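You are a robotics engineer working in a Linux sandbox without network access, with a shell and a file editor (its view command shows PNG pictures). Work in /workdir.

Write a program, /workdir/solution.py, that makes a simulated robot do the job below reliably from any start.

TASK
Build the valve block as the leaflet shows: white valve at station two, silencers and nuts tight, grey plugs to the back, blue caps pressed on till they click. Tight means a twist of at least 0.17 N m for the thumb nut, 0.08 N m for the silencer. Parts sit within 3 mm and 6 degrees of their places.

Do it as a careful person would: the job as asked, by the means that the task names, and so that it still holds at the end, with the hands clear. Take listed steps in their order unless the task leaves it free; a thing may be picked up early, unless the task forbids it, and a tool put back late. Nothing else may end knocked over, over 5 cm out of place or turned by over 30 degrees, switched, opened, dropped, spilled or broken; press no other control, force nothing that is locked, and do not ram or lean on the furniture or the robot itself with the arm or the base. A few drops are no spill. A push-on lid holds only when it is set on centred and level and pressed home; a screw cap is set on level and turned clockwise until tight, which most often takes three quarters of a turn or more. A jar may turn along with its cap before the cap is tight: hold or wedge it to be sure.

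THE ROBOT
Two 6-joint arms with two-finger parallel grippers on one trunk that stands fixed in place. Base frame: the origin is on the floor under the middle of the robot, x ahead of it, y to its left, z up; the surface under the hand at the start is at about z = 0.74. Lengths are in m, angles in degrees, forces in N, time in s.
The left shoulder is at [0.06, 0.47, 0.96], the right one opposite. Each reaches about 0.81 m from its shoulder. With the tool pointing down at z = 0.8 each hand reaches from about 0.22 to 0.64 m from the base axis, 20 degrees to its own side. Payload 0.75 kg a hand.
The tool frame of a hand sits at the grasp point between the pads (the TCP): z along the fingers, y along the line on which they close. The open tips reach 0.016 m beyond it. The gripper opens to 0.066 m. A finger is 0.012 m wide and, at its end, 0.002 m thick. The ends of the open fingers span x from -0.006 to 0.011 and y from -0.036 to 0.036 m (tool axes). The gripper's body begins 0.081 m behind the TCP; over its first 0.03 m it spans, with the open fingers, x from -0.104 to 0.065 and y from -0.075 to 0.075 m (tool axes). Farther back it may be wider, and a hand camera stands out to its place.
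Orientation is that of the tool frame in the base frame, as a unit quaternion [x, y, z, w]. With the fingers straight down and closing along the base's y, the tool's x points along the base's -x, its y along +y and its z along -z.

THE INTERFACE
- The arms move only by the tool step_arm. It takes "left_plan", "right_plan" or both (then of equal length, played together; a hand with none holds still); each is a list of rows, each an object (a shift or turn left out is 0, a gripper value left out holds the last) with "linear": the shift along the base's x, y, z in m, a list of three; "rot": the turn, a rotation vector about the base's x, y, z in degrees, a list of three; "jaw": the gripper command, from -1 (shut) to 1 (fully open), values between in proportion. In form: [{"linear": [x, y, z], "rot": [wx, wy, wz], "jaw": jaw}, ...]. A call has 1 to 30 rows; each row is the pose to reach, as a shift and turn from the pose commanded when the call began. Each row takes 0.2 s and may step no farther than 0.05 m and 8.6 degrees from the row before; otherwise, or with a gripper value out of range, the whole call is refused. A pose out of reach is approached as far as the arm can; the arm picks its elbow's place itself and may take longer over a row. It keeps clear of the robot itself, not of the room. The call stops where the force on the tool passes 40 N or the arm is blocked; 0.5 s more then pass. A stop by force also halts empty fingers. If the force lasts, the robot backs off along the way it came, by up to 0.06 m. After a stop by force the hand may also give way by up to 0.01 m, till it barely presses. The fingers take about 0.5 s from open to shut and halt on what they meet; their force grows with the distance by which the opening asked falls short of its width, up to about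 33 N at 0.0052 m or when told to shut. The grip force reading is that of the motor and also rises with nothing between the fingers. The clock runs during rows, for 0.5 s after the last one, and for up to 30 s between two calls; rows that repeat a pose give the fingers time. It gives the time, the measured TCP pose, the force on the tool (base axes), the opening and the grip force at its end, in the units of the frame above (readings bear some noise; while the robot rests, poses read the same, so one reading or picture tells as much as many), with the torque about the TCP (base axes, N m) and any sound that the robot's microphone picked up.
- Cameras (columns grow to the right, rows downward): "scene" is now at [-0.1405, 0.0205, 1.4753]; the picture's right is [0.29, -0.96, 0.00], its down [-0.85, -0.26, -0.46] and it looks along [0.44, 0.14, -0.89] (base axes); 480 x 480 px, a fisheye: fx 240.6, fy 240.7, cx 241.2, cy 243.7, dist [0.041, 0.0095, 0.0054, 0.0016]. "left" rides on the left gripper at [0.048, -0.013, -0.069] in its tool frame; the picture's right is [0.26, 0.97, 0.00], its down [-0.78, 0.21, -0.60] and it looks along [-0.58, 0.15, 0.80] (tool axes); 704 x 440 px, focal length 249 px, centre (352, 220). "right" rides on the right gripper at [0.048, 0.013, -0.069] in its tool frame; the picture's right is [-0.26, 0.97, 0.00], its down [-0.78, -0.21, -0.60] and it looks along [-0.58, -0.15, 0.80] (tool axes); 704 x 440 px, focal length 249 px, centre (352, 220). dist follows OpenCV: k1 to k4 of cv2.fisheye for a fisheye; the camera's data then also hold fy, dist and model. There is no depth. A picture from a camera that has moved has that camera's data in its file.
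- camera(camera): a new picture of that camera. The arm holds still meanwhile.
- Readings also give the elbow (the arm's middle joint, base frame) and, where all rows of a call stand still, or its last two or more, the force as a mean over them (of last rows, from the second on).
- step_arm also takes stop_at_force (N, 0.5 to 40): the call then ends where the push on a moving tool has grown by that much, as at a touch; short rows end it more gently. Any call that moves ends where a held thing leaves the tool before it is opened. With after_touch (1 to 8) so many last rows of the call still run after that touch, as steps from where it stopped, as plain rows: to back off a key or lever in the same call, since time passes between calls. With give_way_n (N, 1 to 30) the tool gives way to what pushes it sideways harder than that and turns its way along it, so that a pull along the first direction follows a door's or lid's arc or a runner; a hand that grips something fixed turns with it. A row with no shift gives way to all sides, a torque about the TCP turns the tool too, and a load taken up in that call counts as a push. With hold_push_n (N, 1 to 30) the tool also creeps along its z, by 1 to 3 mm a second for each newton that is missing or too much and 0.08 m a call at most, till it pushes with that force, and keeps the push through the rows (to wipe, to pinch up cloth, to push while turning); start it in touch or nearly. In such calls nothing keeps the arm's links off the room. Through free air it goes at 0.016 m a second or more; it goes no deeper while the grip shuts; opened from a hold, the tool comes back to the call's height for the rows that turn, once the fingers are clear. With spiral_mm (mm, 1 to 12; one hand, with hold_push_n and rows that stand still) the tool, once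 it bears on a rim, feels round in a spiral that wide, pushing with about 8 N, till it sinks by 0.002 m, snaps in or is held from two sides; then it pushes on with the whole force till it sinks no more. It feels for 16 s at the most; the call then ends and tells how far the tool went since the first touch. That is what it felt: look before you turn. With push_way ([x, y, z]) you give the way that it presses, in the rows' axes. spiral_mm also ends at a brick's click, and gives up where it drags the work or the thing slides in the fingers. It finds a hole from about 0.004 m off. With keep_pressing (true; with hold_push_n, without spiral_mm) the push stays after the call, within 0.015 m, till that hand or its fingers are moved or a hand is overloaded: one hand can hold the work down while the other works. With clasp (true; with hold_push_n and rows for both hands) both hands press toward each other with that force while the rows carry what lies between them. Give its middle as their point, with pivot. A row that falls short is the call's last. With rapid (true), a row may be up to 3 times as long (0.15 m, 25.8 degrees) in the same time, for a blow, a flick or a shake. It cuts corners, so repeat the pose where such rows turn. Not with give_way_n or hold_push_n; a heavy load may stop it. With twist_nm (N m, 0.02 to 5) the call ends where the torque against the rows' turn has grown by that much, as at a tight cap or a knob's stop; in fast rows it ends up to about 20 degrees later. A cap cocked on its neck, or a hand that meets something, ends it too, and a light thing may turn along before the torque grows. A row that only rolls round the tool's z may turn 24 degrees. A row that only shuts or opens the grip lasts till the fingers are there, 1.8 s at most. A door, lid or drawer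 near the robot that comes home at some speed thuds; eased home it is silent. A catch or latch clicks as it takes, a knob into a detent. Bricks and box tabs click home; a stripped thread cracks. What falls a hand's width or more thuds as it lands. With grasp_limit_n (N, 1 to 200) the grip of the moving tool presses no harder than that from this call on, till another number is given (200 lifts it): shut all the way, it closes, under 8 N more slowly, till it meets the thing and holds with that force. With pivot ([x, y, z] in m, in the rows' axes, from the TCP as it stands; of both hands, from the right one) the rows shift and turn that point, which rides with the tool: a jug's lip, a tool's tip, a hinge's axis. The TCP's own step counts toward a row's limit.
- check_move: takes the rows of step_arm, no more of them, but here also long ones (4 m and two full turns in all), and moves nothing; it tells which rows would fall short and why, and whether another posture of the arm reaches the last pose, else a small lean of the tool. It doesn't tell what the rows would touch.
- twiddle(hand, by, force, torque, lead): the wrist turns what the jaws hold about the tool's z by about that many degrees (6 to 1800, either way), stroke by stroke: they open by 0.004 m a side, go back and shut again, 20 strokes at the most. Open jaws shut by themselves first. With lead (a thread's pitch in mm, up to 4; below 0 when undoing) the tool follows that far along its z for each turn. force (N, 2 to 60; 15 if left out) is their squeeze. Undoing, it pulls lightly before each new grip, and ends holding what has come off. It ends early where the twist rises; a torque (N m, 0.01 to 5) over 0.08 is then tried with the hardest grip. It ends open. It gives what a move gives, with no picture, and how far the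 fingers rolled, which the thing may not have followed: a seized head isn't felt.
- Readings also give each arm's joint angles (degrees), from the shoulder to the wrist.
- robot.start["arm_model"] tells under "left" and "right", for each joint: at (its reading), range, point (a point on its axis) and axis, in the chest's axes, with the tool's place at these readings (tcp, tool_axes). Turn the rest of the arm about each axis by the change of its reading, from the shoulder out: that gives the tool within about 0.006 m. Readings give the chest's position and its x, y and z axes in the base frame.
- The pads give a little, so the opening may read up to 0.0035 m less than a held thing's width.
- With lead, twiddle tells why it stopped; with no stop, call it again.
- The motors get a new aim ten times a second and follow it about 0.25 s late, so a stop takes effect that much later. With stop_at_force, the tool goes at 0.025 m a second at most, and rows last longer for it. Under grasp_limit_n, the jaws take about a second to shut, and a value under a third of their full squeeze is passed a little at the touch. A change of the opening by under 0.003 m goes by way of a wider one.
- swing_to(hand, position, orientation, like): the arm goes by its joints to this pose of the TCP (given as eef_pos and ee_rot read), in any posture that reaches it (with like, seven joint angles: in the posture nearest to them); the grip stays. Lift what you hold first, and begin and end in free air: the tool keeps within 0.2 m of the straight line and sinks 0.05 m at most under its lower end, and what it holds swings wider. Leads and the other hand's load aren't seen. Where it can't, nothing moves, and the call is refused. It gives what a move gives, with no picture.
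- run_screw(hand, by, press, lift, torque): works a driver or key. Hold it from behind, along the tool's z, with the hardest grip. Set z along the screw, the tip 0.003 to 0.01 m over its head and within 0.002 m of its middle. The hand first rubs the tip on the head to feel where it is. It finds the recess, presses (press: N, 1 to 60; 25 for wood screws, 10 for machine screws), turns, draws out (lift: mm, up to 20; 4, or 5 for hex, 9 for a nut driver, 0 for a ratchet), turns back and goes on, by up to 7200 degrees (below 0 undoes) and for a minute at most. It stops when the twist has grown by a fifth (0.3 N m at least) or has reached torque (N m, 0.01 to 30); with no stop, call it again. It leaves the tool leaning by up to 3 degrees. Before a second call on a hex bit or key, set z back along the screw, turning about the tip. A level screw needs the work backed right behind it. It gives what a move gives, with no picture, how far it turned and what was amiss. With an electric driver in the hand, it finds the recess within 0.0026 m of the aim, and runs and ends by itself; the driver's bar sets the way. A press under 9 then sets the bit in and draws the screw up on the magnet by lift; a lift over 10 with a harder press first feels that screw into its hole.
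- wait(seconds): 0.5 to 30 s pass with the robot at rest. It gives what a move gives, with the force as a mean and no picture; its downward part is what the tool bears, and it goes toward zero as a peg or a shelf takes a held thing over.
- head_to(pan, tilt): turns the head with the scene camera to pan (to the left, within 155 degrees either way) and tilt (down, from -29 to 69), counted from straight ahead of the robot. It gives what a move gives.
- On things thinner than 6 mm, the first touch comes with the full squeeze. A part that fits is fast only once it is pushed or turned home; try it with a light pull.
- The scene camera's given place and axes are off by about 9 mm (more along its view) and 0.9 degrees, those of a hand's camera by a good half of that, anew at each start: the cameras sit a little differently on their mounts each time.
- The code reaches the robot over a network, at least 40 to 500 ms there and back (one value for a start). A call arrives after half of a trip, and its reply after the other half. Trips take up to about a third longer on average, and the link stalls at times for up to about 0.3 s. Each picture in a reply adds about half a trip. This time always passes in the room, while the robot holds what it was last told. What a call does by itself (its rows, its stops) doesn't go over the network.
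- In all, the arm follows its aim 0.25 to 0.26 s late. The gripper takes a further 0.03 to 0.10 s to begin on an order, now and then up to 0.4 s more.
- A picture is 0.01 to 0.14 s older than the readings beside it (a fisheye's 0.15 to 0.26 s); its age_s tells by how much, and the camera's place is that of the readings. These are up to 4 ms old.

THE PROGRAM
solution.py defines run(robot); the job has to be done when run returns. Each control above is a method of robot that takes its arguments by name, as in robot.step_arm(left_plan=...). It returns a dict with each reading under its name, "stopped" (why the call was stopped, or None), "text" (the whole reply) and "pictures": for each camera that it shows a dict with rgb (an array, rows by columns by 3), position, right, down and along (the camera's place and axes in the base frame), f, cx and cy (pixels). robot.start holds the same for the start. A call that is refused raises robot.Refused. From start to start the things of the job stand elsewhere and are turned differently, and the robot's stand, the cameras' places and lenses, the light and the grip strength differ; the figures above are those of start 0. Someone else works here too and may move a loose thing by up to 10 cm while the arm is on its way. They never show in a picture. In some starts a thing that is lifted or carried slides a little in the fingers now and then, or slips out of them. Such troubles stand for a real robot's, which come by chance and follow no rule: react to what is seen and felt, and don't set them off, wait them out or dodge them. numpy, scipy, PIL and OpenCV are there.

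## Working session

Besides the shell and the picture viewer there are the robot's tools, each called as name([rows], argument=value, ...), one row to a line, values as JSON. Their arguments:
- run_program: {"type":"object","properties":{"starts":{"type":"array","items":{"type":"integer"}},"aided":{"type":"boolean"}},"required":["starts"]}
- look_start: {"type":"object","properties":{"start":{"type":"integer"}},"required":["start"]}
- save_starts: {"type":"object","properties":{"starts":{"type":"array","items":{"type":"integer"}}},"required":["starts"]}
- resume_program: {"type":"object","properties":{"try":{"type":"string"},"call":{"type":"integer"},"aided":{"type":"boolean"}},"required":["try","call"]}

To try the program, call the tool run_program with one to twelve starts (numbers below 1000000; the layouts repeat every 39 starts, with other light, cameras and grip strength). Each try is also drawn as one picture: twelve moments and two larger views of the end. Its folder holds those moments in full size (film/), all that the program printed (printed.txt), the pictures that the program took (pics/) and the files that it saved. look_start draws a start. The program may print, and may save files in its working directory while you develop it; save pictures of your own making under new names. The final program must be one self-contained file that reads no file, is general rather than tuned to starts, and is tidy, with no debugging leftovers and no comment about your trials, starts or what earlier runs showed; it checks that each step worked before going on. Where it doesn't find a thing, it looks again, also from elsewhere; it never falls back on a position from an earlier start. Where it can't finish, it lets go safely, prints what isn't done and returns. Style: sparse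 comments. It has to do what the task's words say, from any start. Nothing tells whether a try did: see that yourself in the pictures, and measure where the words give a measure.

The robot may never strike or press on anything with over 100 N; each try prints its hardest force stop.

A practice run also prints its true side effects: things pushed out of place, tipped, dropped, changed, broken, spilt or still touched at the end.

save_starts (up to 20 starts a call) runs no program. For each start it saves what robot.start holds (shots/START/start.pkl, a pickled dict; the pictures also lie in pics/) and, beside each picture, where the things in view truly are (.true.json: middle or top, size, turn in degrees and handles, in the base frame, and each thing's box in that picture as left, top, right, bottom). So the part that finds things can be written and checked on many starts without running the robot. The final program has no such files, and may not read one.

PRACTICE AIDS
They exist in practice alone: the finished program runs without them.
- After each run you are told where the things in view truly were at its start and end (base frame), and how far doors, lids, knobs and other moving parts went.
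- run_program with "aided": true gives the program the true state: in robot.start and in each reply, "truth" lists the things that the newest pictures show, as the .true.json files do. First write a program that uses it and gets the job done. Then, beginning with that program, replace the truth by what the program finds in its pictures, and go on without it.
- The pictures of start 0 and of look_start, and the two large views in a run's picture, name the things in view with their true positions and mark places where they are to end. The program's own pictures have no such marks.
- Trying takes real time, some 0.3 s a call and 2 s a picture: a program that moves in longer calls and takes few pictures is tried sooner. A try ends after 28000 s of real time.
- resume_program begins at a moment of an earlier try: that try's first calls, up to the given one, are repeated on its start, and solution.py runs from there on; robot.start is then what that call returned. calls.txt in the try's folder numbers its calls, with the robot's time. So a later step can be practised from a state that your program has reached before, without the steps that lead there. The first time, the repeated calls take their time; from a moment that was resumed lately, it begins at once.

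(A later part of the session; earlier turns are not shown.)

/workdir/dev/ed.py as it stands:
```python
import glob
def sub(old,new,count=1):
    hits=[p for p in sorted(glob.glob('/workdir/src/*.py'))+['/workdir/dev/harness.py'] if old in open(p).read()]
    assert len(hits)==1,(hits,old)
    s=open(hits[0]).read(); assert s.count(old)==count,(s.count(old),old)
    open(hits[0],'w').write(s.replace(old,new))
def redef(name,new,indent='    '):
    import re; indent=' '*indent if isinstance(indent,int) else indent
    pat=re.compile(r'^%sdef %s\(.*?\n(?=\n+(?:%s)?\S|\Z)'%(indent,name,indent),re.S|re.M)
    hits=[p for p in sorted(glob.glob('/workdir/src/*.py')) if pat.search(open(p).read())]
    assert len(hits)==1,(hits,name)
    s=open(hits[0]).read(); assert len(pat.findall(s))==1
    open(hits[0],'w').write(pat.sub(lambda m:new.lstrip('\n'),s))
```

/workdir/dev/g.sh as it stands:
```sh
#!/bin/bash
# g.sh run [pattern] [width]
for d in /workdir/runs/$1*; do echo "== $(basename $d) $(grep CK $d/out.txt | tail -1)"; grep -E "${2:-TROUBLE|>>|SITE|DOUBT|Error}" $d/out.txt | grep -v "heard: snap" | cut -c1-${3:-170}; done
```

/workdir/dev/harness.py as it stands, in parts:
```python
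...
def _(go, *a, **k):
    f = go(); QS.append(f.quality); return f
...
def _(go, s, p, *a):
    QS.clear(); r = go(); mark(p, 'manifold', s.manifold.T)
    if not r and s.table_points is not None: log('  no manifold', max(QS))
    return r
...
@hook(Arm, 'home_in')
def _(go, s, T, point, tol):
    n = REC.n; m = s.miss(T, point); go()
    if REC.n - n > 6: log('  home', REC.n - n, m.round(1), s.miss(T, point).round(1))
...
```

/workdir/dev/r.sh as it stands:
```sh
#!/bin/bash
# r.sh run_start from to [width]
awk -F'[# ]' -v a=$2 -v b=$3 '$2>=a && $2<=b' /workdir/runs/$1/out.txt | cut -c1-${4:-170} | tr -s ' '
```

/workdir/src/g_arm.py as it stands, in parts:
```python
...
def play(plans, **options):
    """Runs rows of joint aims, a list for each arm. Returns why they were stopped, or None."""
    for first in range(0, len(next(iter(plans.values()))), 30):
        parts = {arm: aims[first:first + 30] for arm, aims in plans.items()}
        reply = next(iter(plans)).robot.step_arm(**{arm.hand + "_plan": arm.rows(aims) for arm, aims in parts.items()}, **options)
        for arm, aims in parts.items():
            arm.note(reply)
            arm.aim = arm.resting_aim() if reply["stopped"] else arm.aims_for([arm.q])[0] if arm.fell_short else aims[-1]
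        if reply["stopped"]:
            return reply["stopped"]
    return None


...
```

run_program(starts=[22,26,36,37,28,66,53,55,56,58,47,59], aided=true)

```text
start 22: the program ran to its end; ended at 728 s after 507 calls; force stops 0; side effects: none; picture: runs/042_start22/film.png
truly, at the start (base frame, m): valve manifold middle [0.468, -0.187, 0.785], turned -87.0 degrees; seal plate middle [0.568, -0.473, 0.757], turned -75.0 degrees; clamp bar middle [0.5, -0.491, 0.76], turned -75.0 degrees; solenoid valve middle [0.537, 0.089, 0.772], turned -159.0 degrees; valve coil middle [0.366, 0.239, 0.754], turned 121.0 degrees; solenoid valve middle [0.615, -0.011, 0.772], turned -50.0 degrees; valve coil middle [0.334, 0.03, 0.754], turned -104.0 degrees; solenoid valve middle [0.571, 0.187, 0.772], turned -162.0 degrees; valve coil middle [0.629, -0.158, 0.754], turned -174.0 degrees; solenoid valve middle [0.609, 0.113, 0.772], turned 58.0 degrees; valve coil middle [0.3, 0.088, 0.754], turned -28.0 degrees; coil cap middle [0.309, -0.11, 0.746], turned 46.0 degrees; coil cap middle [0.374, -0.074, 0.746], turned 73.0 degrees; coil cap middle [0.348, -0.176, 0.746], turned 89.0 degrees; coil cap middle [0.293, -0.25, 0.746], turned -57.0 degrees; thumb nut middle [0.359, -0.294, 0.747], turned 42.0 degrees
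truly, at the end (base frame, m): valve manifold middle [0.466, -0.187, 0.785], turned -86.0 degrees; seal plate middle [0.568, -0.473, 0.757], turned -75.0 degrees; clamp bar middle [0.5, -0.491, 0.76], turned -75.0 degrees; solenoid valve middle [0.537, 0.089, 0.772], turned -159.0 degrees; valve coil middle [0.366, 0.239, 0.754], turned 121.0 degrees; solenoid valve middle [0.615, -0.011, 0.772], turned -50.0 degrees; valve coil middle [0.334, 0.03, 0.754], turned -104.0 degrees; solenoid valve middle [0.571, 0.187, 0.772], turned -162.0 degrees; valve coil middle [0.629, -0.158, 0.754], turned -174.0 degrees; solenoid valve middle [0.609, 0.113, 0.772], turned 58.0 degrees; valve coil middle [0.3, 0.088, 0.754], turned -28.0 degrees; coil cap middle [0.309, -0.11, 0.746], turned 46.0 degrees; coil cap middle [0.374, -0.074, 0.746], turned 73.0 degrees; silencer middle [0.342, -0.444, 0.748], turned -109.0 degrees; silencer middle [0.465, -0.053, 0.785], turned -99.0 degrees; leaflet middle [0.774, -0.158, 0.873], turned -87.0 degrees
1654, in take_hold
    arm.home_in(tr(z=-2.5) @ aim(), point, 0.8, thing.shape.points[:, 2].max() + 7 - height)
    ~~~~~~~~~~~^^^^^^^^^^^^^^^^^^^^^^^^^^^^^^^^^^^^^^^^^^^^^^^^^^^^^^^^^^^^^^^^^^^^^^^^^^^^^
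  File "solution.py", line 1942, in <lambda>
    g = getattr(cls, name); setattr(cls, name, lambda *a, **k: f(lambda: g(*a, **k), *a, **k))
                                                               ~^^^^^^^^^^^^^^^^^^^^^^^^^^^^^
TypeError: _() takes 5 positional arguments but 6 were given

start 26: the program ran to its end; ended at 259 s after 122 calls; force stops 0; side effects: none; picture: runs/042_start26/film.png
truly, at the start (base frame, m): valve manifold middle [0.468, -0.136, 0.785], turned -85.0 degrees; seal plate middle [0.561, -0.456, 0.757], turned -85.0 degrees; clamp bar middle [0.492, -0.462, 0.76], turned -85.0 degrees; solenoid valve middle [0.634, 0.134, 0.772], turned -146.0 degrees; valve coil middle [0.437, 0.079, 0.754], turned -138.0 degrees; solenoid valve middle [0.529, 0.091, 0.772], turned -65.0 degrees; valve coil middle [0.28, 0.138, 0.754], turned 175.0 degrees; solenoid valve middle [0.443, 0.17, 0.772], turned 26.0 degrees; valve coil middle [0.362, 0.329, 0.754], turned 127.0 degrees; solenoid valve middle [0.58, 0.338, 0.772], turned 170.0 degrees; valve coil middle [0.358, 0.139, 0.754], turned 113.0 degrees; coil cap middle [0.301, -0.078, 0.746], turned -105.0 degrees; coil cap middle [0.273, -0.027, 0.746], turned 18.0 degrees; coil cap middle [0.32, -0.277, 0.746], turned 88.0 degrees; thumb nut middle [0.347, -0.204, 0.747], turned 8.0 degrees; silencer middle [0.347, -0.344, 0.748], turned -144.0 degrees
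truly, at the end (base frame, m): valve manifold middle [0.407, -0.151, 0.785], turned -88.0 degrees; seal plate middle [0.561, -0.456, 0.757], turned -85.0 degrees; solenoid valve middle [0.634, 0.134, 0.772], turned -146.0 degrees; valve coil middle [0.437, 0.079, 0.754], turned -138.0 degrees; solenoid valve middle [0.529, 0.091, 0.772], turned -65.0 degrees; valve coil middle [0.28, 0.138, 0.754], turned 175.0 degrees; solenoid valve middle [0.443, 0.17, 0.772], turned 26.0 degrees; valve coil middle [0.362, 0.329, 0.754], turned 127.0 degrees; solenoid valve middle [0.58, 0.338, 0.772], turned 170.0 degrees; valve coil middle [0.358, 0.139, 0.754], turned 113.0 degrees; coil cap middle [0.301, -0.078, 0.746], turned -105.0 degrees; coil cap middle [0.273, -0.027, 0.746], turned 18.0 degrees; silencer middle [0.347, -0.344, 0.748], turned -144.0 degrees; silencer middle [0.411, -0.016, 0.785], turned 134.0 degrees; leaflet middle [0.74, -0.138, 0.873], turned -95.0 degrees; silencer holder middle [0.398, -0.402, 0.747], turned -56.0 degrees
1654, in take_hold
    arm.home_in(tr(z=-2.5) @ aim(), point, 0.8, thing.shape.points[:, 2].max() + 7 - height)
    ~~~~~~~~~~~^^^^^^^^^^^^^^^^^^^^^^^^^^^^^^^^^^^^^^^^^^^^^^^^^^^^^^^^^^^^^^^^^^^^^^^^^^^^^
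  File "solution.py", line 1942, in <lambda>
    g = getattr(cls, name); setattr(cls, name, lambda *a, **k: f(lambda: g(*a, **k), *a, **k))
                                                               ~^^^^^^^^^^^^^^^^^^^^^^^^^^^^^
TypeError: _() takes 5 positional arguments but 6 were given

start 36: the program ran to its end; ended at 402 s after 200 calls; force stops 0; side effects: none; picture: runs/042_start36/film.png
truly, at the start (base frame, m): valve manifold middle [0.493, -0.069, 0.785], turned -84.0 degrees; seal plate middle [0.534, -0.368, 0.757], turned -86.0 degrees; clamp bar middle [0.464, -0.374, 0.76], turned -86.0 degrees; solenoid valve middle [0.635, 0.21, 0.772], turned -149.0 degrees; valve coil middle [0.333, 0.275, 0.754], turned -118.0 degrees; solenoid valve middle [0.608, 0.029, 0.772], turned -47.0 degrees; valve coil middle [0.279, 0.033, 0.754], turned 149.0 degrees; solenoid valve middle [0.564, 0.226, 0.772], turned -106.0 degrees; valve coil middle [0.481, 0.168, 0.754], turned -60.0 degrees; solenoid valve middle [0.346, 0.149, 0.772], turned 175.0 degrees; valve coil middle [0.536, 0.366, 0.754], turned -132.0 degrees; coil cap middle [0.352, 0.026, 0.746], turned 88.0 degrees; coil cap middle [0.31, -0.097, 0.746], turned -31.0 degrees; coil cap middle [0.274, -0.142, 0.746], turned -165.0 degrees; coil cap middle [0.4, -0.039, 0.746], turned 79.0 degrees; thumb nut middle [0.319, -0.163, 0.747], turned 159.0 degrees
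truly, at the end (base frame, m): valve manifold middle [0.447, -0.054, 0.785], turned -87.0 degrees; seal plate middle [0.534, -0.368, 0.757], turned -86.0 degrees; clamp bar middle [0.464, -0.374, 0.76], turned -86.0 degrees; valve coil middle [0.333, 0.275, 0.754], turned -118.0 degrees; solenoid valve middle [0.608, 0.029, 0.772], turned -47.0 degrees; valve coil middle [0.279, 0.033, 0.754], turned 149.0 degrees; solenoid valve middle [0.564, 0.226, 0.772], turned -106.0 degrees; valve coil middle [0.481, 0.168, 0.754], turned -60.0 degrees; solenoid valve middle [0.346, 0.149, 0.772], turned 175.0 degrees; valve coil middle [0.536, 0.366, 0.754], turned -132.0 degrees; coil cap middle [0.352, 0.026, 0.746], turned 88.0 degrees; coil cap middle [0.32, 0.011, 0.746], turned 50.0 degrees; silencer middle [0.449, 0.081, 0.785], turned 66.0 degrees; silencer holder middle [0.4, -0.325, 0.747], turned -90.0 degrees; ribbed rest middle [0.509, -0.37, 0.747], turned -86.0 degrees; leaflet middle [0.783, -0.201, 0.873], turned -87.0 degrees
Trouble: the nut isn't where it was.
1654, in take_hold
    arm.home_in(tr(z=-2.5) @ aim(), point, 0.8, thing.shape.points[:, 2].max() + 7 - height)
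    ~~~~~~~~~~~^^^^^^^^^^^^^^^^^^^^^^^^^^^^^^^^^^^^^^^^^^^^^^^^^^^^^^^^^^^^^^^^^^^^^^^^^^^^^
  File "solution.py", line 1942, in <lambda>
    g = getattr(cls, name); setattr(cls, name, lambda *a, **k: f(lambda: g(*a, **k), *a, **k))
                                                               ~^^^^^^^^^^^^^^^^^^^^^^^^^^^^^
TypeError: _() takes 5 positional arguments but 6 were given

start 37: the program ran to its end; ended at 584 s after 309 calls; force stops 0; side effects: none; picture: runs/042_start37/film.png
truly, at the start (base frame, m): valve manifold middle [0.557, -0.098, 0.785], turned -105.0 degrees; seal plate middle [0.602, -0.411, 0.757], turned -79.0 degrees; clamp bar middle [0.533, -0.424, 0.76], turned -79.0 degrees; solenoid valve middle [0.502, 0.219, 0.772], turned 43.0 degrees; valve coil middle [0.617, 0.194, 0.754], turned -87.0 degrees; solenoid valve middle [0.546, 0.145, 0.772], turned -96.0 degrees; valve coil middle [0.417, -0.134, 0.754], turned 4.0 degrees; solenoid valve middle [0.526, 0.284, 0.772], turned 104.0 degrees; valve coil middle [0.444, 0.295, 0.754], turned 90.0 degrees; solenoid valve middle [0.503, 0.408, 0.772], turned 63.0 degrees; valve coil middle [0.5, 0.099, 0.754], turned -90.0 degrees; coil cap middle [0.345, 0.081, 0.746], turned 167.0 degrees; coil cap middle [0.398, 0.007, 0.746], turned -144.0 degrees; coil cap middle [0.436, 0.001, 0.746], turned 85.0 degrees; coil cap middle [0.331, -0.105, 0.746], turned 167.0 degrees; thumb nut middle [0.38, -0.237, 0.747], turned 54.0 degrees
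truly, at the end (base frame, m): valve manifold middle [0.423, -0.056, 0.785], turned -84.0 degrees; seal plate middle [0.602, -0.411, 0.757], turned -79.0 degrees; clamp bar middle [0.533, -0.424, 0.76], turned -79.0 degrees; solenoid valve middle [0.502, 0.219, 0.772], turned 43.0 degrees; solenoid valve middle [0.546, 0.145, 0.772], turned -96.0 degrees; valve coil middle [0.361, -0.361, 0.754], turned -60.0 degrees; solenoid valve middle [0.526, 0.284, 0.772], turned 104.0 degrees; valve coil middle [0.444, 0.295, 0.754], turned 90.0 degrees; solenoid valve middle [0.503, 0.408, 0.772], turned 63.0 degrees; valve coil middle [0.382, 0.179, 0.754], turned 59.0 degrees; coil cap middle [0.322, -0.06, 0.746], turned 85.0 degrees; thumb nut middle [0.392, -0.28, 0.747], turned 54.0 degrees; silencer middle [0.431, -0.324, 0.766], turned 120.0 degrees; thumb nut middle [0.348, -0.303, 0.747], turned 0.0 degrees; silencer middle [0.417, 0.078, 0.785], turned 108.0 degrees; silencer holder middle [0.443, -0.346, 0.747], turned -60.0 degrees
1654, in take_hold
    arm.home_in(tr(z=-2.5) @ aim(), point, 0.8, thing.shape.points[:, 2].max() + 7 - height)
    ~~~~~~~~~~~^^^^^^^^^^^^^^^^^^^^^^^^^^^^^^^^^^^^^^^^^^^^^^^^^^^^^^^^^^^^^^^^^^^^^^^^^^^^^
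  File "solution.py", line 1942, in <lambda>
    g = getattr(cls, name); setattr(cls, name, lambda *a, **k: f(lambda: g(*a, **k), *a, **k))
                                                               ~^^^^^^^^^^^^^^^^^^^^^^^^^^^^^
TypeError: _() takes 5 positional arguments but 6 were given

start 28: the program ran to its end; ended at 306 s after 135 calls; force stops 0; side effects: none; picture: runs/042_start28/film.png
truly, at the start (base frame, m): valve manifold middle [0.48, 0.032, 0.785], turned -89.0 degrees; seal plate middle [0.567, -0.306, 0.757], turned -107.0 degrees; clamp bar middle [0.5, -0.285, 0.76], turned -107.0 degrees; solenoid valve middle [0.395, 0.315, 0.772], turned -168.0 degrees; valve coil middle [0.569, 0.028, 0.754], turned -1.0 degrees; solenoid valve middle [0.567, 0.219, 0.772], turned -94.0 degrees; valve coil middle [0.537, 0.271, 0.754], turned 8.0 degrees; solenoid valve middle [0.651, 0.342, 0.772], turned -114.0 degrees; valve coil middle [0.454, 0.253, 0.754], turned 90.0 degrees; solenoid valve middle [0.605, 0.516, 0.772], turned 102.0 degrees; valve coil middle [0.562, 0.368, 0.754], turned -22.0 degrees; coil cap middle [0.374, 0.167, 0.746], turned -91.0 degrees; coil cap middle [0.376, 0.04, 0.746], turned -96.0 degrees; coil cap middle [0.376, 0.093, 0.746], turned 21.0 degrees; thumb nut middle [0.342, -0.052, 0.747], turned -115.0 degrees; silencer middle [0.348, -0.323, 0.759], turned -64.0 degrees
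truly, at the end (base frame, m): valve manifold middle [0.48, 0.033, 0.785], turned -89.0 degrees; seal plate middle [0.567, -0.306, 0.757], turned -107.0 degrees; clamp bar middle [0.5, -0.285, 0.76], turned -107.0 degrees; solenoid valve middle [0.395, 0.315, 0.772], turned -168.0 degrees; valve coil middle [0.47, 0.375, 0.754], turned 150.0 degrees; solenoid valve middle [0.567, 0.219, 0.772], turned -94.0 degrees; valve coil middle [0.537, 0.271, 0.754], turned 8.0 degrees; solenoid valve middle [0.651, 0.342, 0.772], turned -114.0 degrees; valve coil middle [0.454, 0.253, 0.754], turned 90.0 degrees; solenoid valve middle [0.605, 0.516, 0.772], turned 102.0 degrees; valve coil middle [0.562, 0.368, 0.754], turned -22.0 degrees; coil cap middle [0.311, 0.058, 0.746], turned 89.0 degrees; coil cap middle [0.376, 0.04, 0.746], turned -96.0 degrees; coil cap middle [0.376, 0.093, 0.746], turned 21.0 degrees; silencer middle [0.485, 0.167, 0.785], turned 114.0 degrees; silencer middle [0.348, -0.323, 0.759], turned -64.0 degrees
1654, in take_hold
    arm.home_in(tr(z=-2.5) @ aim(), point, 0.8, thing.shape.points[:, 2].max() + 7 - height)
    ~~~~~~~~~~~^^^^^^^^^^^^^^^^^^^^^^^^^^^^^^^^^^^^^^^^^^^^^^^^^^^^^^^^^^^^^^^^^^^^^^^^^^^^^
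  File "solution.py", line 1942, in <lambda>
    g = getattr(cls, name); setattr(cls, name, lambda *a, **k: f(lambda: g(*a, **k), *a, **k))
                                                               ~^^^^^^^^^^^^^^^^^^^^^^^^^^^^^
TypeError: _() takes 5 positional arguments but 6 were given

start 66: the program ran to its end; ended at 374 s after 180 calls; force stops 0; side effects: none; picture: runs/042_start66/film.png
truly, at the start (base frame, m): valve manifold middle [0.488, 0.022, 0.785], turned -90.0 degrees; seal plate middle [0.584, -0.298, 0.757], turned -73.0 degrees; clamp bar middle [0.517, -0.319, 0.76], turned -73.0 degrees; solenoid valve middle [0.525, 0.351, 0.772], turned -5.0 degrees; valve coil middle [0.404, 0.119, 0.754], turned 155.0 degrees; solenoid valve middle [0.456, 0.231, 0.772], turned 8.0 degrees; valve coil middle [0.591, 0.014, 0.754], turned 97.0 degrees; solenoid valve middle [0.669, 0.308, 0.772], turned -50.0 degrees; valve coil middle [0.556, 0.231, 0.754], turned 104.0 degrees; solenoid valve middle [0.396, 0.43, 0.772], turned -142.0 degrees; valve coil middle [0.376, 0.216, 0.754], turned 5.0 degrees; coil cap middle [0.396, 0.282, 0.746], turned 60.0 degrees; coil cap middle [0.345, 0.039, 0.746], turned -39.0 degrees; coil cap middle [0.371, -0.011, 0.746], turned 177.0 degrees; coil cap middle [0.306, -0.03, 0.746], turned 84.0 degrees; thumb nut middle [0.307, -0.089, 0.747], turned 66.0 degrees
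truly, at the end (base frame, m): valve manifold middle [0.43, 0.014, 0.785], turned -91.0 degrees; seal plate middle [0.584, -0.298, 0.757], turned -73.0 degrees; clamp bar middle [0.517, -0.319, 0.76], turned -73.0 degrees; solenoid valve middle [0.525, 0.351, 0.772], turned -5.0 degrees; valve coil middle [0.324, 0.091, 0.754], turned -151.0 degrees; solenoid valve middle [0.456, 0.231, 0.772], turned 8.0 degrees; valve coil middle [0.591, 0.014, 0.754], turned 97.0 degrees; valve coil middle [0.556, 0.231, 0.754], turned 104.0 degrees; solenoid valve middle [0.396, 0.43, 0.772], turned -142.0 degrees; valve coil middle [0.376, 0.216, 0.754], turned 5.0 degrees; coil cap middle [0.396, 0.282, 0.746], turned 60.0 degrees; coil cap middle [0.345, 0.039, 0.746], turned -39.0 degrees; coil cap middle [0.312, 0.011, 0.746], turned 177.0 degrees; silencer middle [0.298, -0.216, 0.748], turned 76.0 degrees; thumb nut middle [0.417, -0.214, 0.747], turned 158.0 degrees; silencer middle [0.44, 0.147, 0.785], turned -40.0 degrees
1654, in take_hold
    arm.home_in(tr(z=-2.5) @ aim(), point, 0.8, thing.shape.points[:, 2].max() + 7 - height)
    ~~~~~~~~~~~^^^^^^^^^^^^^^^^^^^^^^^^^^^^^^^^^^^^^^^^^^^^^^^^^^^^^^^^^^^^^^^^^^^^^^^^^^^^^
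  File "solution.py", line 1942, in <lambda>
    g = getattr(cls, name); setattr(cls, name, lambda *a, **k: f(lambda: g(*a, **k), *a, **k))
                                                               ~^^^^^^^^^^^^^^^^^^^^^^^^^^^^^
TypeError: _() takes 5 positional arguments but 6 were given

start 53: the program ran to its end; ended at 770 s after 387 calls; force stops 0; side effects: none; picture: runs/042_start53/film.png
truly, at the start (base frame, m): valve manifold middle [0.584, 0.024, 0.785], turned -93.0 degrees; seal plate middle [0.627, -0.302, 0.757], turned -78.0 degrees; clamp bar middle [0.559, -0.317, 0.76], turned -78.0 degrees; solenoid valve middle [0.466, 0.308, 0.772], turned 93.0 degrees; valve coil middle [0.454, 0.403, 0.754], turned 137.0 degrees; solenoid valve middle [0.57, 0.261, 0.772], turned 40.0 degrees; valve coil middle [0.341, 0.035, 0.754], turned 56.0 degrees; solenoid valve middle [0.676, 0.279, 0.772], turned 41.0 degrees; valve coil middle [0.488, 0.259, 0.754], turned 63.0 degrees; solenoid valve middle [0.577, 0.355, 0.772], turned 36.0 degrees; valve coil middle [0.435, 0.19, 0.754], turned 144.0 degrees; coil cap middle [0.357, 0.082, 0.746], turned -92.0 degrees; coil cap middle [0.47, 0.132, 0.746], turned -112.0 degrees; coil cap middle [0.477, 0.034, 0.746], turned 40.0 degrees; coil cap middle [0.425, 0.028, 0.746], turned -69.0 degrees; thumb nut middle [0.46, -0.143, 0.747], turned 62.0 degrees
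truly, at the end (base frame, m): valve manifold middle [0.413, 0.029, 0.785], turned -85.0 degrees; seal plate middle [0.627, -0.302, 0.757], turned -78.0 degrees; clamp bar middle [0.559, -0.317, 0.76], turned -78.0 degrees; solenoid valve middle [0.466, 0.308, 0.772], turned 93.0 degrees; valve coil middle [0.454, 0.403, 0.754], turned 137.0 degrees; valve coil middle [0.324, -0.002, 0.751], turned 90.0 degrees; valve coil middle [0.488, 0.259, 0.754], turned 63.0 degrees; solenoid valve middle [0.577, 0.355, 0.772], turned 36.0 degrees; coil cap middle [0.353, 0.309, 0.746], turned -67.0 degrees; coil cap middle [0.528, 0.226, 0.746], turned 101.0 degrees; thumb nut middle [0.456, -0.202, 0.747], turned 63.0 degrees; silencer middle [0.409, 0.163, 0.785], turned -41.0 degrees; silencer holder middle [0.379, -0.223, 0.747], turned -104.0 degrees; leaflet middle [0.825, 0.003, 0.873], turned -95.0 degrees
Trouble: the coil wasn't lifted.
1654, in take_hold
    arm.home_in(tr(z=-2.5) @ aim(), point, 0.8, thing.shape.points[:, 2].max() + 7 - height)
    ~~~~~~~~~~~^^^^^^^^^^^^^^^^^^^^^^^^^^^^^^^^^^^^^^^^^^^^^^^^^^^^^^^^^^^^^^^^^^^^^^^^^^^^^
  File "solution.py", line 1942, in <lambda>
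    g = getattr(cls, name); setattr(cls, name, lambda *a, **k: f(lambda: g(*a, **k), *a, **k))
                                                               ~^^^^^^^^^^^^^^^^^^^^^^^^^^^^^
TypeError: _() takes 5 positional arguments but 6 were given

start 55: the program ran to its end; ended at 543 s after 268 calls; force stops 0; side effects: none; picture: runs/042_start55/film.png
truly, at the start (base frame, m): valve manifold middle [0.485, -0.13, 0.785], turned -90.0 degrees; seal plate middle [0.557, -0.417, 0.757], turned -84.0 degrees; clamp bar middle [0.487, -0.425, 0.76], turned -84.0 degrees; solenoid valve middle [0.665, 0.025, 0.772], turned 81.0 degrees; valve coil middle [0.58, -0.066, 0.754], turned -102.0 degrees; solenoid valve middle [0.427, 0.07, 0.772], turned 98.0 degrees; valve coil middle [0.418, 0.187, 0.754], turned 67.0 degrees; solenoid valve middle [0.643, 0.147, 0.772], turned -120.0 degrees; valve coil middle [0.304, 0.205, 0.754], turned 13.0 degrees; solenoid valve middle [0.434, 0.335, 0.772], turned -74.0 degrees; valve coil middle [0.598, 0.08, 0.754], turned -91.0 degrees; coil cap middle [0.368, -0.037, 0.746], turned -92.0 degrees; coil cap middle [0.346, -0.147, 0.746], turned 169.0 degrees; coil cap middle [0.306, -0.071, 0.746], turned 2.0 degrees; coil cap middle [0.361, -0.099, 0.746], turned 138.0 degrees; thumb nut middle [0.377, -0.195, 0.747], turned 28.0 degrees
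truly, at the end (base frame, m): valve manifold middle [0.414, -0.115, 0.785], turned -90.0 degrees; seal plate middle [0.557, -0.417, 0.757], turned -84.0 degrees; clamp bar middle [0.487, -0.425, 0.76], turned -84.0 degrees; valve coil middle [0.58, -0.066, 0.754], turned -102.0 degrees; solenoid valve middle [0.296, -0.003, 0.772], turned -1.0 degrees; valve coil middle [0.418, 0.187, 0.754], turned 67.0 degrees; valve coil middle [0.304, 0.205, 0.754], turned 13.0 degrees; solenoid valve middle [0.434, 0.335, 0.772], turned -74.0 degrees; valve coil middle [0.598, 0.08, 0.754], turned -91.0 degrees; coil cap middle [0.297, -0.121, 0.746], turned -92.0 degrees; coil cap middle [0.334, -0.343, 0.746], turned 139.0 degrees; coil cap middle [0.306, -0.071, 0.746], turned 2.0 degrees; coil cap middle [0.436, -0.453, 0.746], turned 108.0 degrees; thumb nut middle [0.394, -0.452, 0.747], turned -34.0 degrees; silencer middle [0.423, 0.019, 0.785], turned -50.0 degrees; silencer holder middle [0.4, -0.375, 0.747], turned -90.0 degrees
Trouble: the nut wasn't lifted.
1654, in take_hold
    arm.home_in(tr(z=-2.5) @ aim(), point, 0.8, thing.shape.points[:, 2].max() + 7 - height)
    ~~~~~~~~~~~^^^^^^^^^^^^^^^^^^^^^^^^^^^^^^^^^^^^^^^^^^^^^^^^^^^^^^^^^^^^^^^^^^^^^^^^^^^^^
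  File "solution.py", line 1942, in <lambda>
    g = getattr(cls, name); setattr(cls, name, lambda *a, **k: f(lambda: g(*a, **k), *a, **k))
                                                               ~^^^^^^^^^^^^^^^^^^^^^^^^^^^^^
TypeError: _() takes 5 positional arguments but 6 were given

start 56: the program ran to its end; ended at 488 s after 268 calls; force stops 0; side effects: none; picture: runs/042_start56/film.png
truly, at the start (base frame, m): valve manifold middle [0.571, -0.144, 0.785], turned 91.0 degrees; seal plate middle [0.561, -0.468, 0.757], turned -113.0 degrees; clamp bar middle [0.496, -0.441, 0.76], turned -113.0 degrees; solenoid valve middle [0.654, 0.125, 0.772], turned 73.0 degrees; valve coil middle [0.331, 0.103, 0.754], turned 63.0 degrees; solenoid valve middle [0.535, 0.094, 0.772], turned -74.0 degrees; valve coil middle [0.451, 0.119, 0.754], turned 170.0 degrees; solenoid valve middle [0.596, 0.202, 0.772], turned -89.0 degrees; valve coil middle [0.288, 0.217, 0.754], turned 142.0 degrees; solenoid valve middle [0.544, 0.309, 0.772], turned 0.0 degrees; valve coil middle [0.429, 0.056, 0.754], turned -109.0 degrees; coil cap middle [0.394, 0.006, 0.746], turned 138.0 degrees; coil cap middle [0.473, -0.024, 0.746], turned 77.0 degrees; coil cap middle [0.463, -0.188, 0.746], turned -14.0 degrees; coil cap middle [0.427, -0.165, 0.746], turned -178.0 degrees; thumb nut middle [0.296, -0.178, 0.747], turned 121.0 degrees
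truly, at the end (base frame, m): valve manifold middle [0.415, -0.194, 0.785], turned 87.0 degrees; seal plate middle [0.561, -0.468, 0.757], turned -113.0 degrees; clamp bar middle [0.296, -0.036, 0.745], turned -120.0 degrees; solenoid valve middle [0.654, 0.125, 0.772], turned 73.0 degrees; valve coil middle [0.331, 0.103, 0.754], turned 63.0 degrees; solenoid valve middle [0.535, 0.094, 0.772], turned -74.0 degrees; valve coil middle [0.451, 0.119, 0.754], turned 170.0 degrees; solenoid valve middle [0.596, 0.202, 0.772], turned -89.0 degrees; valve coil middle [0.288, 0.217, 0.754], turned 142.0 degrees; solenoid valve middle [0.544, 0.309, 0.772], turned 0.0 degrees; valve coil middle [0.429, 0.056, 0.754], turned -109.0 degrees; coil cap middle [0.433, -0.458, 0.746], turned -43.0 degrees; coil cap middle [0.434, -0.417, 0.746], turned -43.0 degrees; coil cap middle [0.287, 0.012, 0.746], turned -148.0 degrees; silencer middle [0.4, -0.328, 0.785], turned 58.0 degrees; thumb nut middle [0.304, -0.238, 0.747], turned -138.0 degrees
1654, in take_hold
    arm.home_in(tr(z=-2.5) @ aim(), point, 0.8, thing.shape.points[:, 2].max() + 7 - height)
    ~~~~~~~~~~~^^^^^^^^^^^^^^^^^^^^^^^^^^^^^^^^^^^^^^^^^^^^^^^^^^^^^^^^^^^^^^^^^^^^^^^^^^^^^
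  File "solution.py", line 1942, in <lambda>
    g = getattr(cls, name); setattr(cls, name, lambda *a, **k: f(lambda: g(*a, **k), *a, **k))
                                                               ~^^^^^^^^^^^^^^^^^^^^^^^^^^^^^
TypeError: _() takes 5 positional arguments but 6 were given

start 58: the program ran to its end; ended at 292 s after 128 calls; force stops 0; side effects: none; picture: runs/042_start58/film.png
truly, at the start (base frame, m): valve manifold middle [0.435, 0.07, 0.785], turned -90.0 degrees; seal plate middle [0.497, -0.264, 0.757], turned -74.0 degrees; clamp bar middle [0.429, -0.283, 0.76], turned -74.0 degrees; solenoid valve middle [0.412, 0.287, 0.772], turned -132.0 degrees; valve coil middle [0.531, 0.068, 0.754], turned -89.0 degrees; solenoid valve middle [0.556, 0.246, 0.772], turned -64.0 degrees; valve coil middle [0.336, 0.308, 0.754], turned -66.0 degrees; solenoid valve middle [0.284, 0.249, 0.772], turned 176.0 degrees; valve coil middle [0.649, 0.279, 0.754], turned -135.0 degrees; solenoid valve middle [0.426, 0.356, 0.772], turned -106.0 degrees; valve coil middle [0.568, 0.397, 0.754], turned -12.0 degrees; coil cap middle [0.33, 0.143, 0.746], turned -120.0 degrees; coil cap middle [0.338, 0.087, 0.746], turned -78.0 degrees; coil cap middle [0.333, 0.027, 0.746], turned 37.0 degrees; coil cap middle [0.27, 0.094, 0.746], turned -54.0 degrees; thumb nut middle [0.246, -0.032, 0.747], turned -81.0 degrees
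truly, at the end (base frame, m): valve manifold middle [0.433, 0.071, 0.785], turned -89.0 degrees; seal plate middle [0.497, -0.264, 0.757], turned -74.0 degrees; clamp bar middle [0.429, -0.283, 0.76], turned -74.0 degrees; solenoid valve middle [0.412, 0.287, 0.772], turned -132.0 degrees; valve coil middle [0.517, 0.323, 0.754], turned -89.0 degrees; solenoid valve middle [0.556, 0.246, 0.772], turned -64.0 degrees; valve coil middle [0.336, 0.308, 0.754], turned -66.0 degrees; solenoid valve middle [0.284, 0.249, 0.772], turned 176.0 degrees; solenoid valve middle [0.426, 0.356, 0.772], turned -106.0 degrees; valve coil middle [0.568, 0.397, 0.754], turned -12.0 degrees; coil cap middle [0.33, 0.143, 0.746], turned -120.0 degrees; coil cap middle [0.338, 0.087, 0.746], turned -78.0 degrees; coil cap middle [0.27, 0.094, 0.746], turned -54.0 degrees; silencer middle [0.321, -0.096, 0.748], turned -172.0 degrees; silencer middle [0.439, 0.205, 0.785], turned 55.0 degrees; leaflet middle [0.735, -0.029, 0.873], turned -98.0 degrees
Trouble: the coil isn't where it was.
1654, in take_hold
    arm.home_in(tr(z=-2.5) @ aim(), point, 0.8, thing.shape.points[:, 2].max() + 7 - height)
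    ~~~~~~~~~~~^^^^^^^^^^^^^^^^^^^^^^^^^^^^^^^^^^^^^^^^^^^^^^^^^^^^^^^^^^^^^^^^^^^^^^^^^^^^^
  File "solution.py", line 1942, in <lambda>
    g = getattr(cls, name); setattr(cls, name, lambda *a, **k: f(lambda: g(*a, **k), *a, **k))
                                                               ~^^^^^^^^^^^^^^^^^^^^^^^^^^^^^
TypeError: _() takes 5 positional arguments but 6 were given

start 47: the program ran to its end; ended at 237 s after 103 calls; force stops 0; side effects: none; picture: runs/042_start47/film.png
truly, at the start (base frame, m): valve manifold middle [0.412, -0.043, 0.785], turned -92.0 degrees; seal plate middle [0.529, -0.37, 0.757], turned -86.0 degrees; clamp bar middle [0.46, -0.375, 0.76], turned -86.0 degrees; solenoid valve middle [0.498, 0.251, 0.772], turned 105.0 degrees; valve coil middle [0.485, 0.175, 0.754], turned -140.0 degrees; solenoid valve middle [0.526, 0.091, 0.772], turned 73.0 degrees; valve coil middle [0.414, 0.352, 0.754], turned 113.0 degrees; solenoid valve middle [0.351, 0.255, 0.772], turned 174.0 degrees; valve coil middle [0.278, 0.354, 0.754], turned 50.0 degrees; solenoid valve middle [0.595, 0.364, 0.772], turned 6.0 degrees; valve coil middle [0.662, 0.242, 0.754], turned -177.0 degrees; coil cap middle [0.293, 0.127, 0.746], turned -172.0 degrees; coil cap middle [0.247, -0.035, 0.746], turned 103.0 degrees; coil cap middle [0.27, -0.072, 0.746], turned 100.0 degrees; coil cap middle [0.306, -0.042, 0.746], turned 92.0 degrees; thumb nut middle [0.299, -0.131, 0.747], turned -33.0 degrees
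truly, at the end (base frame, m): valve manifold middle [0.41, -0.042, 0.785], turned -91.0 degrees; seal plate middle [0.529, -0.37, 0.757], turned -86.0 degrees; clamp bar middle [0.46, -0.375, 0.76], turned -86.0 degrees; solenoid valve middle [0.498, 0.251, 0.772], turned 105.0 degrees; valve coil middle [0.485, 0.175, 0.754], turned -140.0 degrees; solenoid valve middle [0.526, 0.091, 0.772], turned 73.0 degrees; valve coil middle [0.414, 0.352, 0.754], turned 113.0 degrees; solenoid valve middle [0.351, 0.255, 0.772], turned 174.0 degrees; valve coil middle [0.278, 0.354, 0.754], turned 50.0 degrees; solenoid valve middle [0.595, 0.364, 0.772], turned 6.0 degrees; coil cap middle [0.247, -0.035, 0.746], turned 103.0 degrees; coil cap middle [0.306, -0.042, 0.746], turned 92.0 degrees; silencer middle [0.421, 0.092, 0.785], turned -56.0 degrees; leaflet middle [0.708, -0.033, 0.873], turned -79.0 degrees; silencer holder middle [0.369, -0.289, 0.747], turned -120.0 degrees; ribbed rest middle [0.505, -0.372, 0.747], turned -86.0 degrees
1654, in take_hold
    arm.home_in(tr(z=-2.5) @ aim(), point, 0.8, thing.shape.points[:, 2].max() + 7 - height)
    ~~~~~~~~~~~^^^^^^^^^^^^^^^^^^^^^^^^^^^^^^^^^^^^^^^^^^^^^^^^^^^^^^^^^^^^^^^^^^^^^^^^^^^^^
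  File "solution.py", line 1942, in <lambda>
    g = getattr(cls, name); setattr(cls, name, lambda *a, **k: f(lambda: g(*a, **k), *a, **k))
                                                               ~^^^^^^^^^^^^^^^^^^^^^^^^^^^^^
TypeError: _() takes 5 positional arguments but 6 were given

start 59: the program ran to its end; ended at 553 s after 227 calls; force stops 0; side effects: none; picture: runs/042_start59/film.png
truly, at the start (base frame, m): valve manifold middle [0.5, -0.092, 0.785], turned -87.0 degrees; seal plate middle [0.549, -0.375, 0.757], turned -78.0 degrees; clamp bar middle [0.48, -0.389, 0.76], turned -78.0 degrees; solenoid valve middle [0.519, 0.193, 0.772], turned -3.0 degrees; valve coil middle [0.597, -0.065, 0.754], turned -121.0 degrees; solenoid valve middle [0.639, 0.122, 0.772], turned -160.0 degrees; valve coil middle [0.304, 0.12, 0.754], turned -119.0 degrees; solenoid valve middle [0.444, 0.259, 0.772], turned 87.0 degrees; valve coil middle [0.527, 0.124, 0.754], turned 171.0 degrees; solenoid valve middle [0.499, 0.367, 0.772], turned 97.0 degrees; valve coil middle [0.387, 0.167, 0.754], turned 83.0 degrees; coil cap middle [0.367, 0.01, 0.746], turned 173.0 degrees; coil cap middle [0.308, -0.097, 0.746], turned 125.0 degrees; coil cap middle [0.356, -0.028, 0.746], turned 135.0 degrees; coil cap middle [0.407, -0.152, 0.746], turned -16.0 degrees; thumb nut middle [0.301, -0.156, 0.747], turned 139.0 degrees
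truly, at the end (base frame, m): valve manifold middle [0.424, -0.069, 0.785], turned -86.0 degrees; seal plate middle [0.549, -0.375, 0.757], turned -78.0 degrees; clamp bar middle [0.48, -0.389, 0.76], turned -78.0 degrees; solenoid valve middle [0.519, 0.193, 0.772], turned -3.0 degrees; valve coil middle [0.597, -0.065, 0.754], turned -121.0 degrees; valve coil middle [0.304, 0.12, 0.754], turned -119.0 degrees; solenoid valve middle [0.444, 0.259, 0.772], turned 87.0 degrees; valve coil middle [0.527, 0.124, 0.754], turned 171.0 degrees; solenoid valve middle [0.499, 0.367, 0.772], turned 97.0 degrees; valve coil middle [0.387, 0.167, 0.754], turned 83.0 degrees; coil cap middle [0.299, -0.01, 0.746], turned 172.0 degrees; coil cap middle [0.314, 0.055, 0.746], turned 126.0 degrees; coil cap middle [0.34, -0.332, 0.746], turned -16.0 degrees; thumb nut middle [0.328, -0.272, 0.747], turned 30.0 degrees; silencer middle [0.423, 0.065, 0.785], turned 97.0 degrees; leaflet middle [0.791, 0.019, 0.873], turned -87.0 degrees
Trouble: the cap isn't where it was.
1654, in take_hold
    arm.home_in(tr(z=-2.5) @ aim(), point, 0.8, thing.shape.points[:, 2].max() + 7 - height)
    ~~~~~~~~~~~^^^^^^^^^^^^^^^^^^^^^^^^^^^^^^^^^^^^^^^^^^^^^^^^^^^^^^^^^^^^^^^^^^^^^^^^^^^^^
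  File "solution.py", line 1942, in <lambda>
    g = getattr(cls, name); setattr(cls, name, lambda *a, **k: f(lambda: g(*a, **k), *a, **k))
                                                               ~^^^^^^^^^^^^^^^^^^^^^^^^^^^^^
TypeError: _() takes 5 positional arguments but 6 were given
```

```bash
cd /workdir/dev; ./g.sh 042 'TROUBLE|>>|DOUBT|Error|TIGHT F|bad hold|found' 130 | sed 's/step_arm //'; python st.py 042 bar
```

```text
== 042_start22 #42 CK  104 cpu 78 mb 253
TypeError: _() takes 5 positional arguments but 6 were given
== 042_start26 #41 CK  98 cpu 63 mb 244
TypeError: _() takes 5 positional arguments but 6 were given
== 042_start28 #42 CK  108 cpu 93 mb 240
TypeError: _() takes 5 positional arguments but 6 were given
== 042_start36 #42 CK  99 cpu 73 mb 253
#78 TROUBLE the nut isn't where it was
#84   found nut 0.62 [364. -74. 740.   0.   0.]
TypeError: _() takes 5 positional arguments but 6 were given
== 042_start37 #42 CK  105 cpu 75 mb 250
TypeError: _() takes 5 positional arguments but 6 were given
== 042_start47 #42 CK  103 cpu 77 mb 248
TypeError: _() takes 5 positional arguments but 6 were given
== 042_start53 #42 CK  106 cpu 78 mb 236
#144    >> ['stopped in row 5 (left hand): the held thing left the tool']
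#144 TROUBLE the coil wasn't lifted
#154   found coil 0.55 [341.  -5. 751. 132.  90.]
TypeError: _() takes 5 positional arguments but 6 were given
== 042_start55 #41 CK  103 cpu 74 mb 250
#151 TROUBLE the nut wasn't lifted
#157   found nut 0.97 [ 360. -156.  754.    0.  180.]
TypeError: _() takes 5 positional arguments but 6 were given
== 042_start56 #41 CK  101 cpu 67 mb 256
TypeError: _() takes 5 positional arguments but 6 were given
== 042_start58 #42 CK  96 cpu 87 mb 243
#47 TROUBLE the coil isn't where it was
#53   found coil 0.71 [546.  10. 739. -87.   0.]
TypeError: _() takes 5 positional arguments but 6 were given
== 042_start59 #42 CK  118 cpu 72 mb 247
#79 TROUBLE the cap isn't where it was
#85   found cap 0.91 [313.  57. 740.   0.   0.]
TypeError: _() takes 5 positional arguments but 6 were given
== 042_start66 #42 CK  97 cpu 73 mb 248
TypeError: _() takes 5 positional arguments but 6 were given
silencer attempts [(1, 10), (2, 2)] err mean [-0.3 -0.7 -0.7] sd [0.3 0.6 0.5] []
```

```bash
cd /workdir/dev; python - <<'E'
from ed import *
sub("def _(go, s, T, point, tol):","def _(go, s, T, point, *a):")
E
./r.sh 042_start22 42 110 130; ./r.sh 042_start22 420 510 130 | tail -12; for s in 56 53 55 37; do echo == $s; ./r.sh 042_start$s 42 500 140 | grep -E "MOVE|SITE|DRAG|False|no way" | cut -d'[' -f1-3; done
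```

```text
#42 SITE [ 472.3 -188.5 740. -87.5 0. ]
#42 CK 104 cpu 78 mb 253
#42 MOVE silencer right w 16 [ 396. -410. 750. -53. 92.] lean 39 -> [ 330. -10. 740. -150. 0.] lean 52 [ 42. 49. 88.
#46 locate True 0.73 [ 0.9 -0.3 -0.4 -0.1 -0. -0. ]
#451 picked True 0.47 w 14.3 [ 0.9 -0. 7.4 -0.3 1.3 -0. ]
#455 held 0.58 [ 2. -0.1 0.8 0.2 0.6 -0.2]
#464 MOVE silencer right w 16 [ 329. -9. 740. -150. 0.] lean 0 -> seat -134.0 lean 0 [ 46. 60. 40. -1. 80. -15.]
#467 locate True 0.81 [-0.7 3. -1.4 -0. -0.2 -0. ]
#473 picked True 0.64 w 14.8 [-1.2 0. -0.4 -0.3 0. -0. ]
#476 at [ 1.7 -1.6 22.9 85.7 0.6] truth [ 2.2 -0.1 23. -46. 1. ] F [ 0. -1. 2.]
#481 at [-1.1 1.4 6.6 85.4 1. ] truth [ -0.6 3.1 7. -46. 1. ] F [-9. -9. 6.]
#484 at [ 1.1 -0.9 21.2 84.8 0.3] truth [ 1.3 1. 21. -47. 1. ] F [-0. -1. 2.]
#497 home 13 [ 0.8 1.1 -14.2 0.1 -0.3 -0. ] [ 0.6 1.1 -1.4 0.5 -0.1 0. ]
#500 at [-0.2 -0.4 3.9 84.9 0.1] truth [ 0.3 1. 4. -47. 0. ] F [-5. -7. 10.]
#507 manifold right q 0.69 seen 377 [-0.13 -2.96 0.05 0.02 -0.01 0.95]
#507 Traceback (most recent call last):
== 56
#62 MOVE silencer right w 16 [ 368. -226. 740. -0. 0.] lean 0 -> [ 300. -120. 740. 30. 0.] lean 0 
#85 MOVE cap right w 18 [ 458. -190. 740. 0. 0.] lean 0 -> [ 430. -420. 740. -30. 0.] lean 0 
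#109 MOVE cap right w 18 [471. -27. 739. -0. 0.] lean 15 -> [ 430. -460. 740. -120. 0.] lean 15 
#133 MOVE cap right w 18 [ 422. -168. 739. 0. 0.] lean 0 -> [280. 10. 740. 30. 0.] lean 0 
#154 MOVE nut right w 24 [ 433. -244. 740. 0. 0.] lean 0 -> [ 300. -240. 740. 30. 0.] lean 0 
#177 DRAG (-98, -16) [-64. -34. 0.]
#192 DRAG (98, -16) [-72. -13. 0.]
#207 DRAG (98, -16) [-39. 4. 0.]
#223 DRAG (-98, -16) [-17. -1. 0.]
#239 SITE [ 411.6 -197.1 740. 88.4 0. ]
#239 MOVE silencer right w 16 [ 300. -119. 740. 30. 0.] lean 0 -> seat -134.0 lean 0 [ 25. 21. 115. -5. 42. -1.]
== 53
#42 SITE [589.5 28.3 740. -93.1 0. ] -> [419.5 28.3 740. -90. 0. ] 
#42 MOVE cap left w 18 [363. 85. 740. 0. 0.] lean 0 -> [410. 260. 740. 30. 0.] lean 0 
#67 MOVE cap left w 18 [475. 136. 740. 0. 0.] lean 0 -> [500. 370. 740. 30. 0.] lean 0 
#90 MOVE cap left w 18 [431. 32. 740. 0. 0.] lean 8 -> [430. 350. 740. 30. 0.] lean 8 
#113 MOVE cap left w 18 [483. 38. 740. -0. 0.] lean 15 -> [530. 230. 740. 60. 0.] lean 15 
#134 MOVE coil left w 22 [352. 37. 740. 56. 0.] lean 15 -> [634. 230. 740. -90. 0.] lean 15 
#154 SITE [587.3 29. 740. -92.8 0. ] -> [417.3 29. 740. -90. 0. ] 
#154 MOVE coil left w 22 [443. 198. 740. 144. 0.] lean 15 -> [634. 230. 740. -90. 0.] lean 15 
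#179 MOVE nut right w 24 [ 466. -139. 740. -0. 0.] lean 0 -> [ 460. -200. 740. 0. 0.] lean 0 
#201 MOVE nut right w 24 [413. -17. 740. 0. 0.] lean 0 -> [ 510. -180. 740. -30. 0.] lean 0 
#223 DRAG (-98, -16) [-65. -6. 0.]
#240 DRAG (98, -16) [-70. 13. 0.]
#257 DRAG (-98, -16) [-65. -3. 0.]
#276 DRAG (98, -16) [-60. -5. 0.]
#293 DRAG (-98, -16) [-14. 5. 0.]
#311 SITE [415.9 31.7 740. -85.4 0. ]
#311 MOVE silencer right w 16 [ 476. -261. 740. 0. 0.] lean 23 -> [510. 30. 740. 0. 0.] lean 22 
#333 MOVE silencer left w 16 [510. 30. 740. -0. 0.] lean 15 -> [450. 230. 740. 0. 0.] lean 15 
#359 MOVE silencer left w 16 [451. 228. 740. 0. 0.] lean 0 -> seat -134.0 lean 0 [-39. 35. 89. -4. 56. 13.]
== 55
#70 MOVE cap right w 18 [372. -34. 740. 0. 0.] lean 0 -> [ 300. -120. 740. 0. 0.] lean 0 
#95 MOVE cap right w 18 [ 351. -144. 740. 0. 0.] lean 0 -> [ 340. -340. 740. -30. 0.] lean 0 
#119 MOVE cap right w 18 [366. -96. 740. -0. 0.] lean 0 -> [ 440. -450. 740. -30. 0.] lean 0 
#141 MOVE nut right w 24 [ 381. -192. 740. -0. 0.] lean 0 -> [ 400. -450. 740. -30. 0.] lean 0 
#157 SITE [ 488.9 -126.3 740. -89.6 0. ] -> [ 418.9 -105.3 740. -90. 0. ] 
#157 MOVE nut right w 24 [ 360. -156. 754. 0. 180.] lean 0 -> [ 400. -450. 754. -60. 180.] lean 0 
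#180 DRAG (98, -16) [-57. 21. 0.]
#196 DRAG (-98, -16) [-58. 16. 0.]
#212 SITE [ 421.2 -112.4 740. -91.4 0. ]
#212 MOVE silencer right w 16 [ 430. -491. 740. -0. 0.] lean 0 -> [340. 0. 740. 30. 0.] lean 0 
#237 MOVE silencer left w 16 [341. 1. 740. 30. 0.] lean 0 -> seat -134.0 lean 0 [-50. 60. 41. -1. 80. 11.]
== 37
#42 SITE [ 554.3 -96.7 740. -105. 0. ] -> [424.3 -57.7 740. -90. 0. ] 
#42 MOVE cap left w 18 [342. 82. 740. 0. 0.] lean 0 -> [450. 170. 740. 30. 0.] lean 0 
#69 MOVE cap left w 18 [395. 8. 740. 0. 0.] lean 8 -> [420. 240. 740. 30. 0.] lean 8 
#91 MOVE cap right w 18 [433. 2. 740. 0. 0.] lean 8 -> [320. -60. 740. 0. 0.] lean 8 
#117 MOVE coil right w 22 [ 414. -139. 740. 4. 0.] lean 0 -> [ 355. -363. 740. -60. 0.] lean 0 
#140 MOVE coil left w 22 [492. 101. 740. -90. 0.] lean 8 -> [385. 177. 740. 60. 0.] lean 8 
#164 MOVE nut right w 24 [ 377. -237. 740. 0. 0.] lean 0 -> [ 390. -280. 740. 0. 0.] lean 0 
#187 DRAG (-98, -16) [-64. 14. 0.]
#203 DRAG (-98, -16) [-64. 32. 0.]
#218 DRAG (98, -16) [-65. 18. 0.]
#234 DRAG (-98, -16) [-36. 12. 0.]
#252 SITE [422.1 -55.2 740. -84.8 0. ]
#252 MOVE silencer right w 16 [ 306. -334. 740. 0. 0.] lean 0 -> [330. -10. 740. 30. 0.] lean 0 
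#277 MOVE silencer left w 16 [330. -7. 740. 30. 0.] lean 0 -> seat -134.0 lean 0 [-47. 47. 67. -1. 67. 8.]
```

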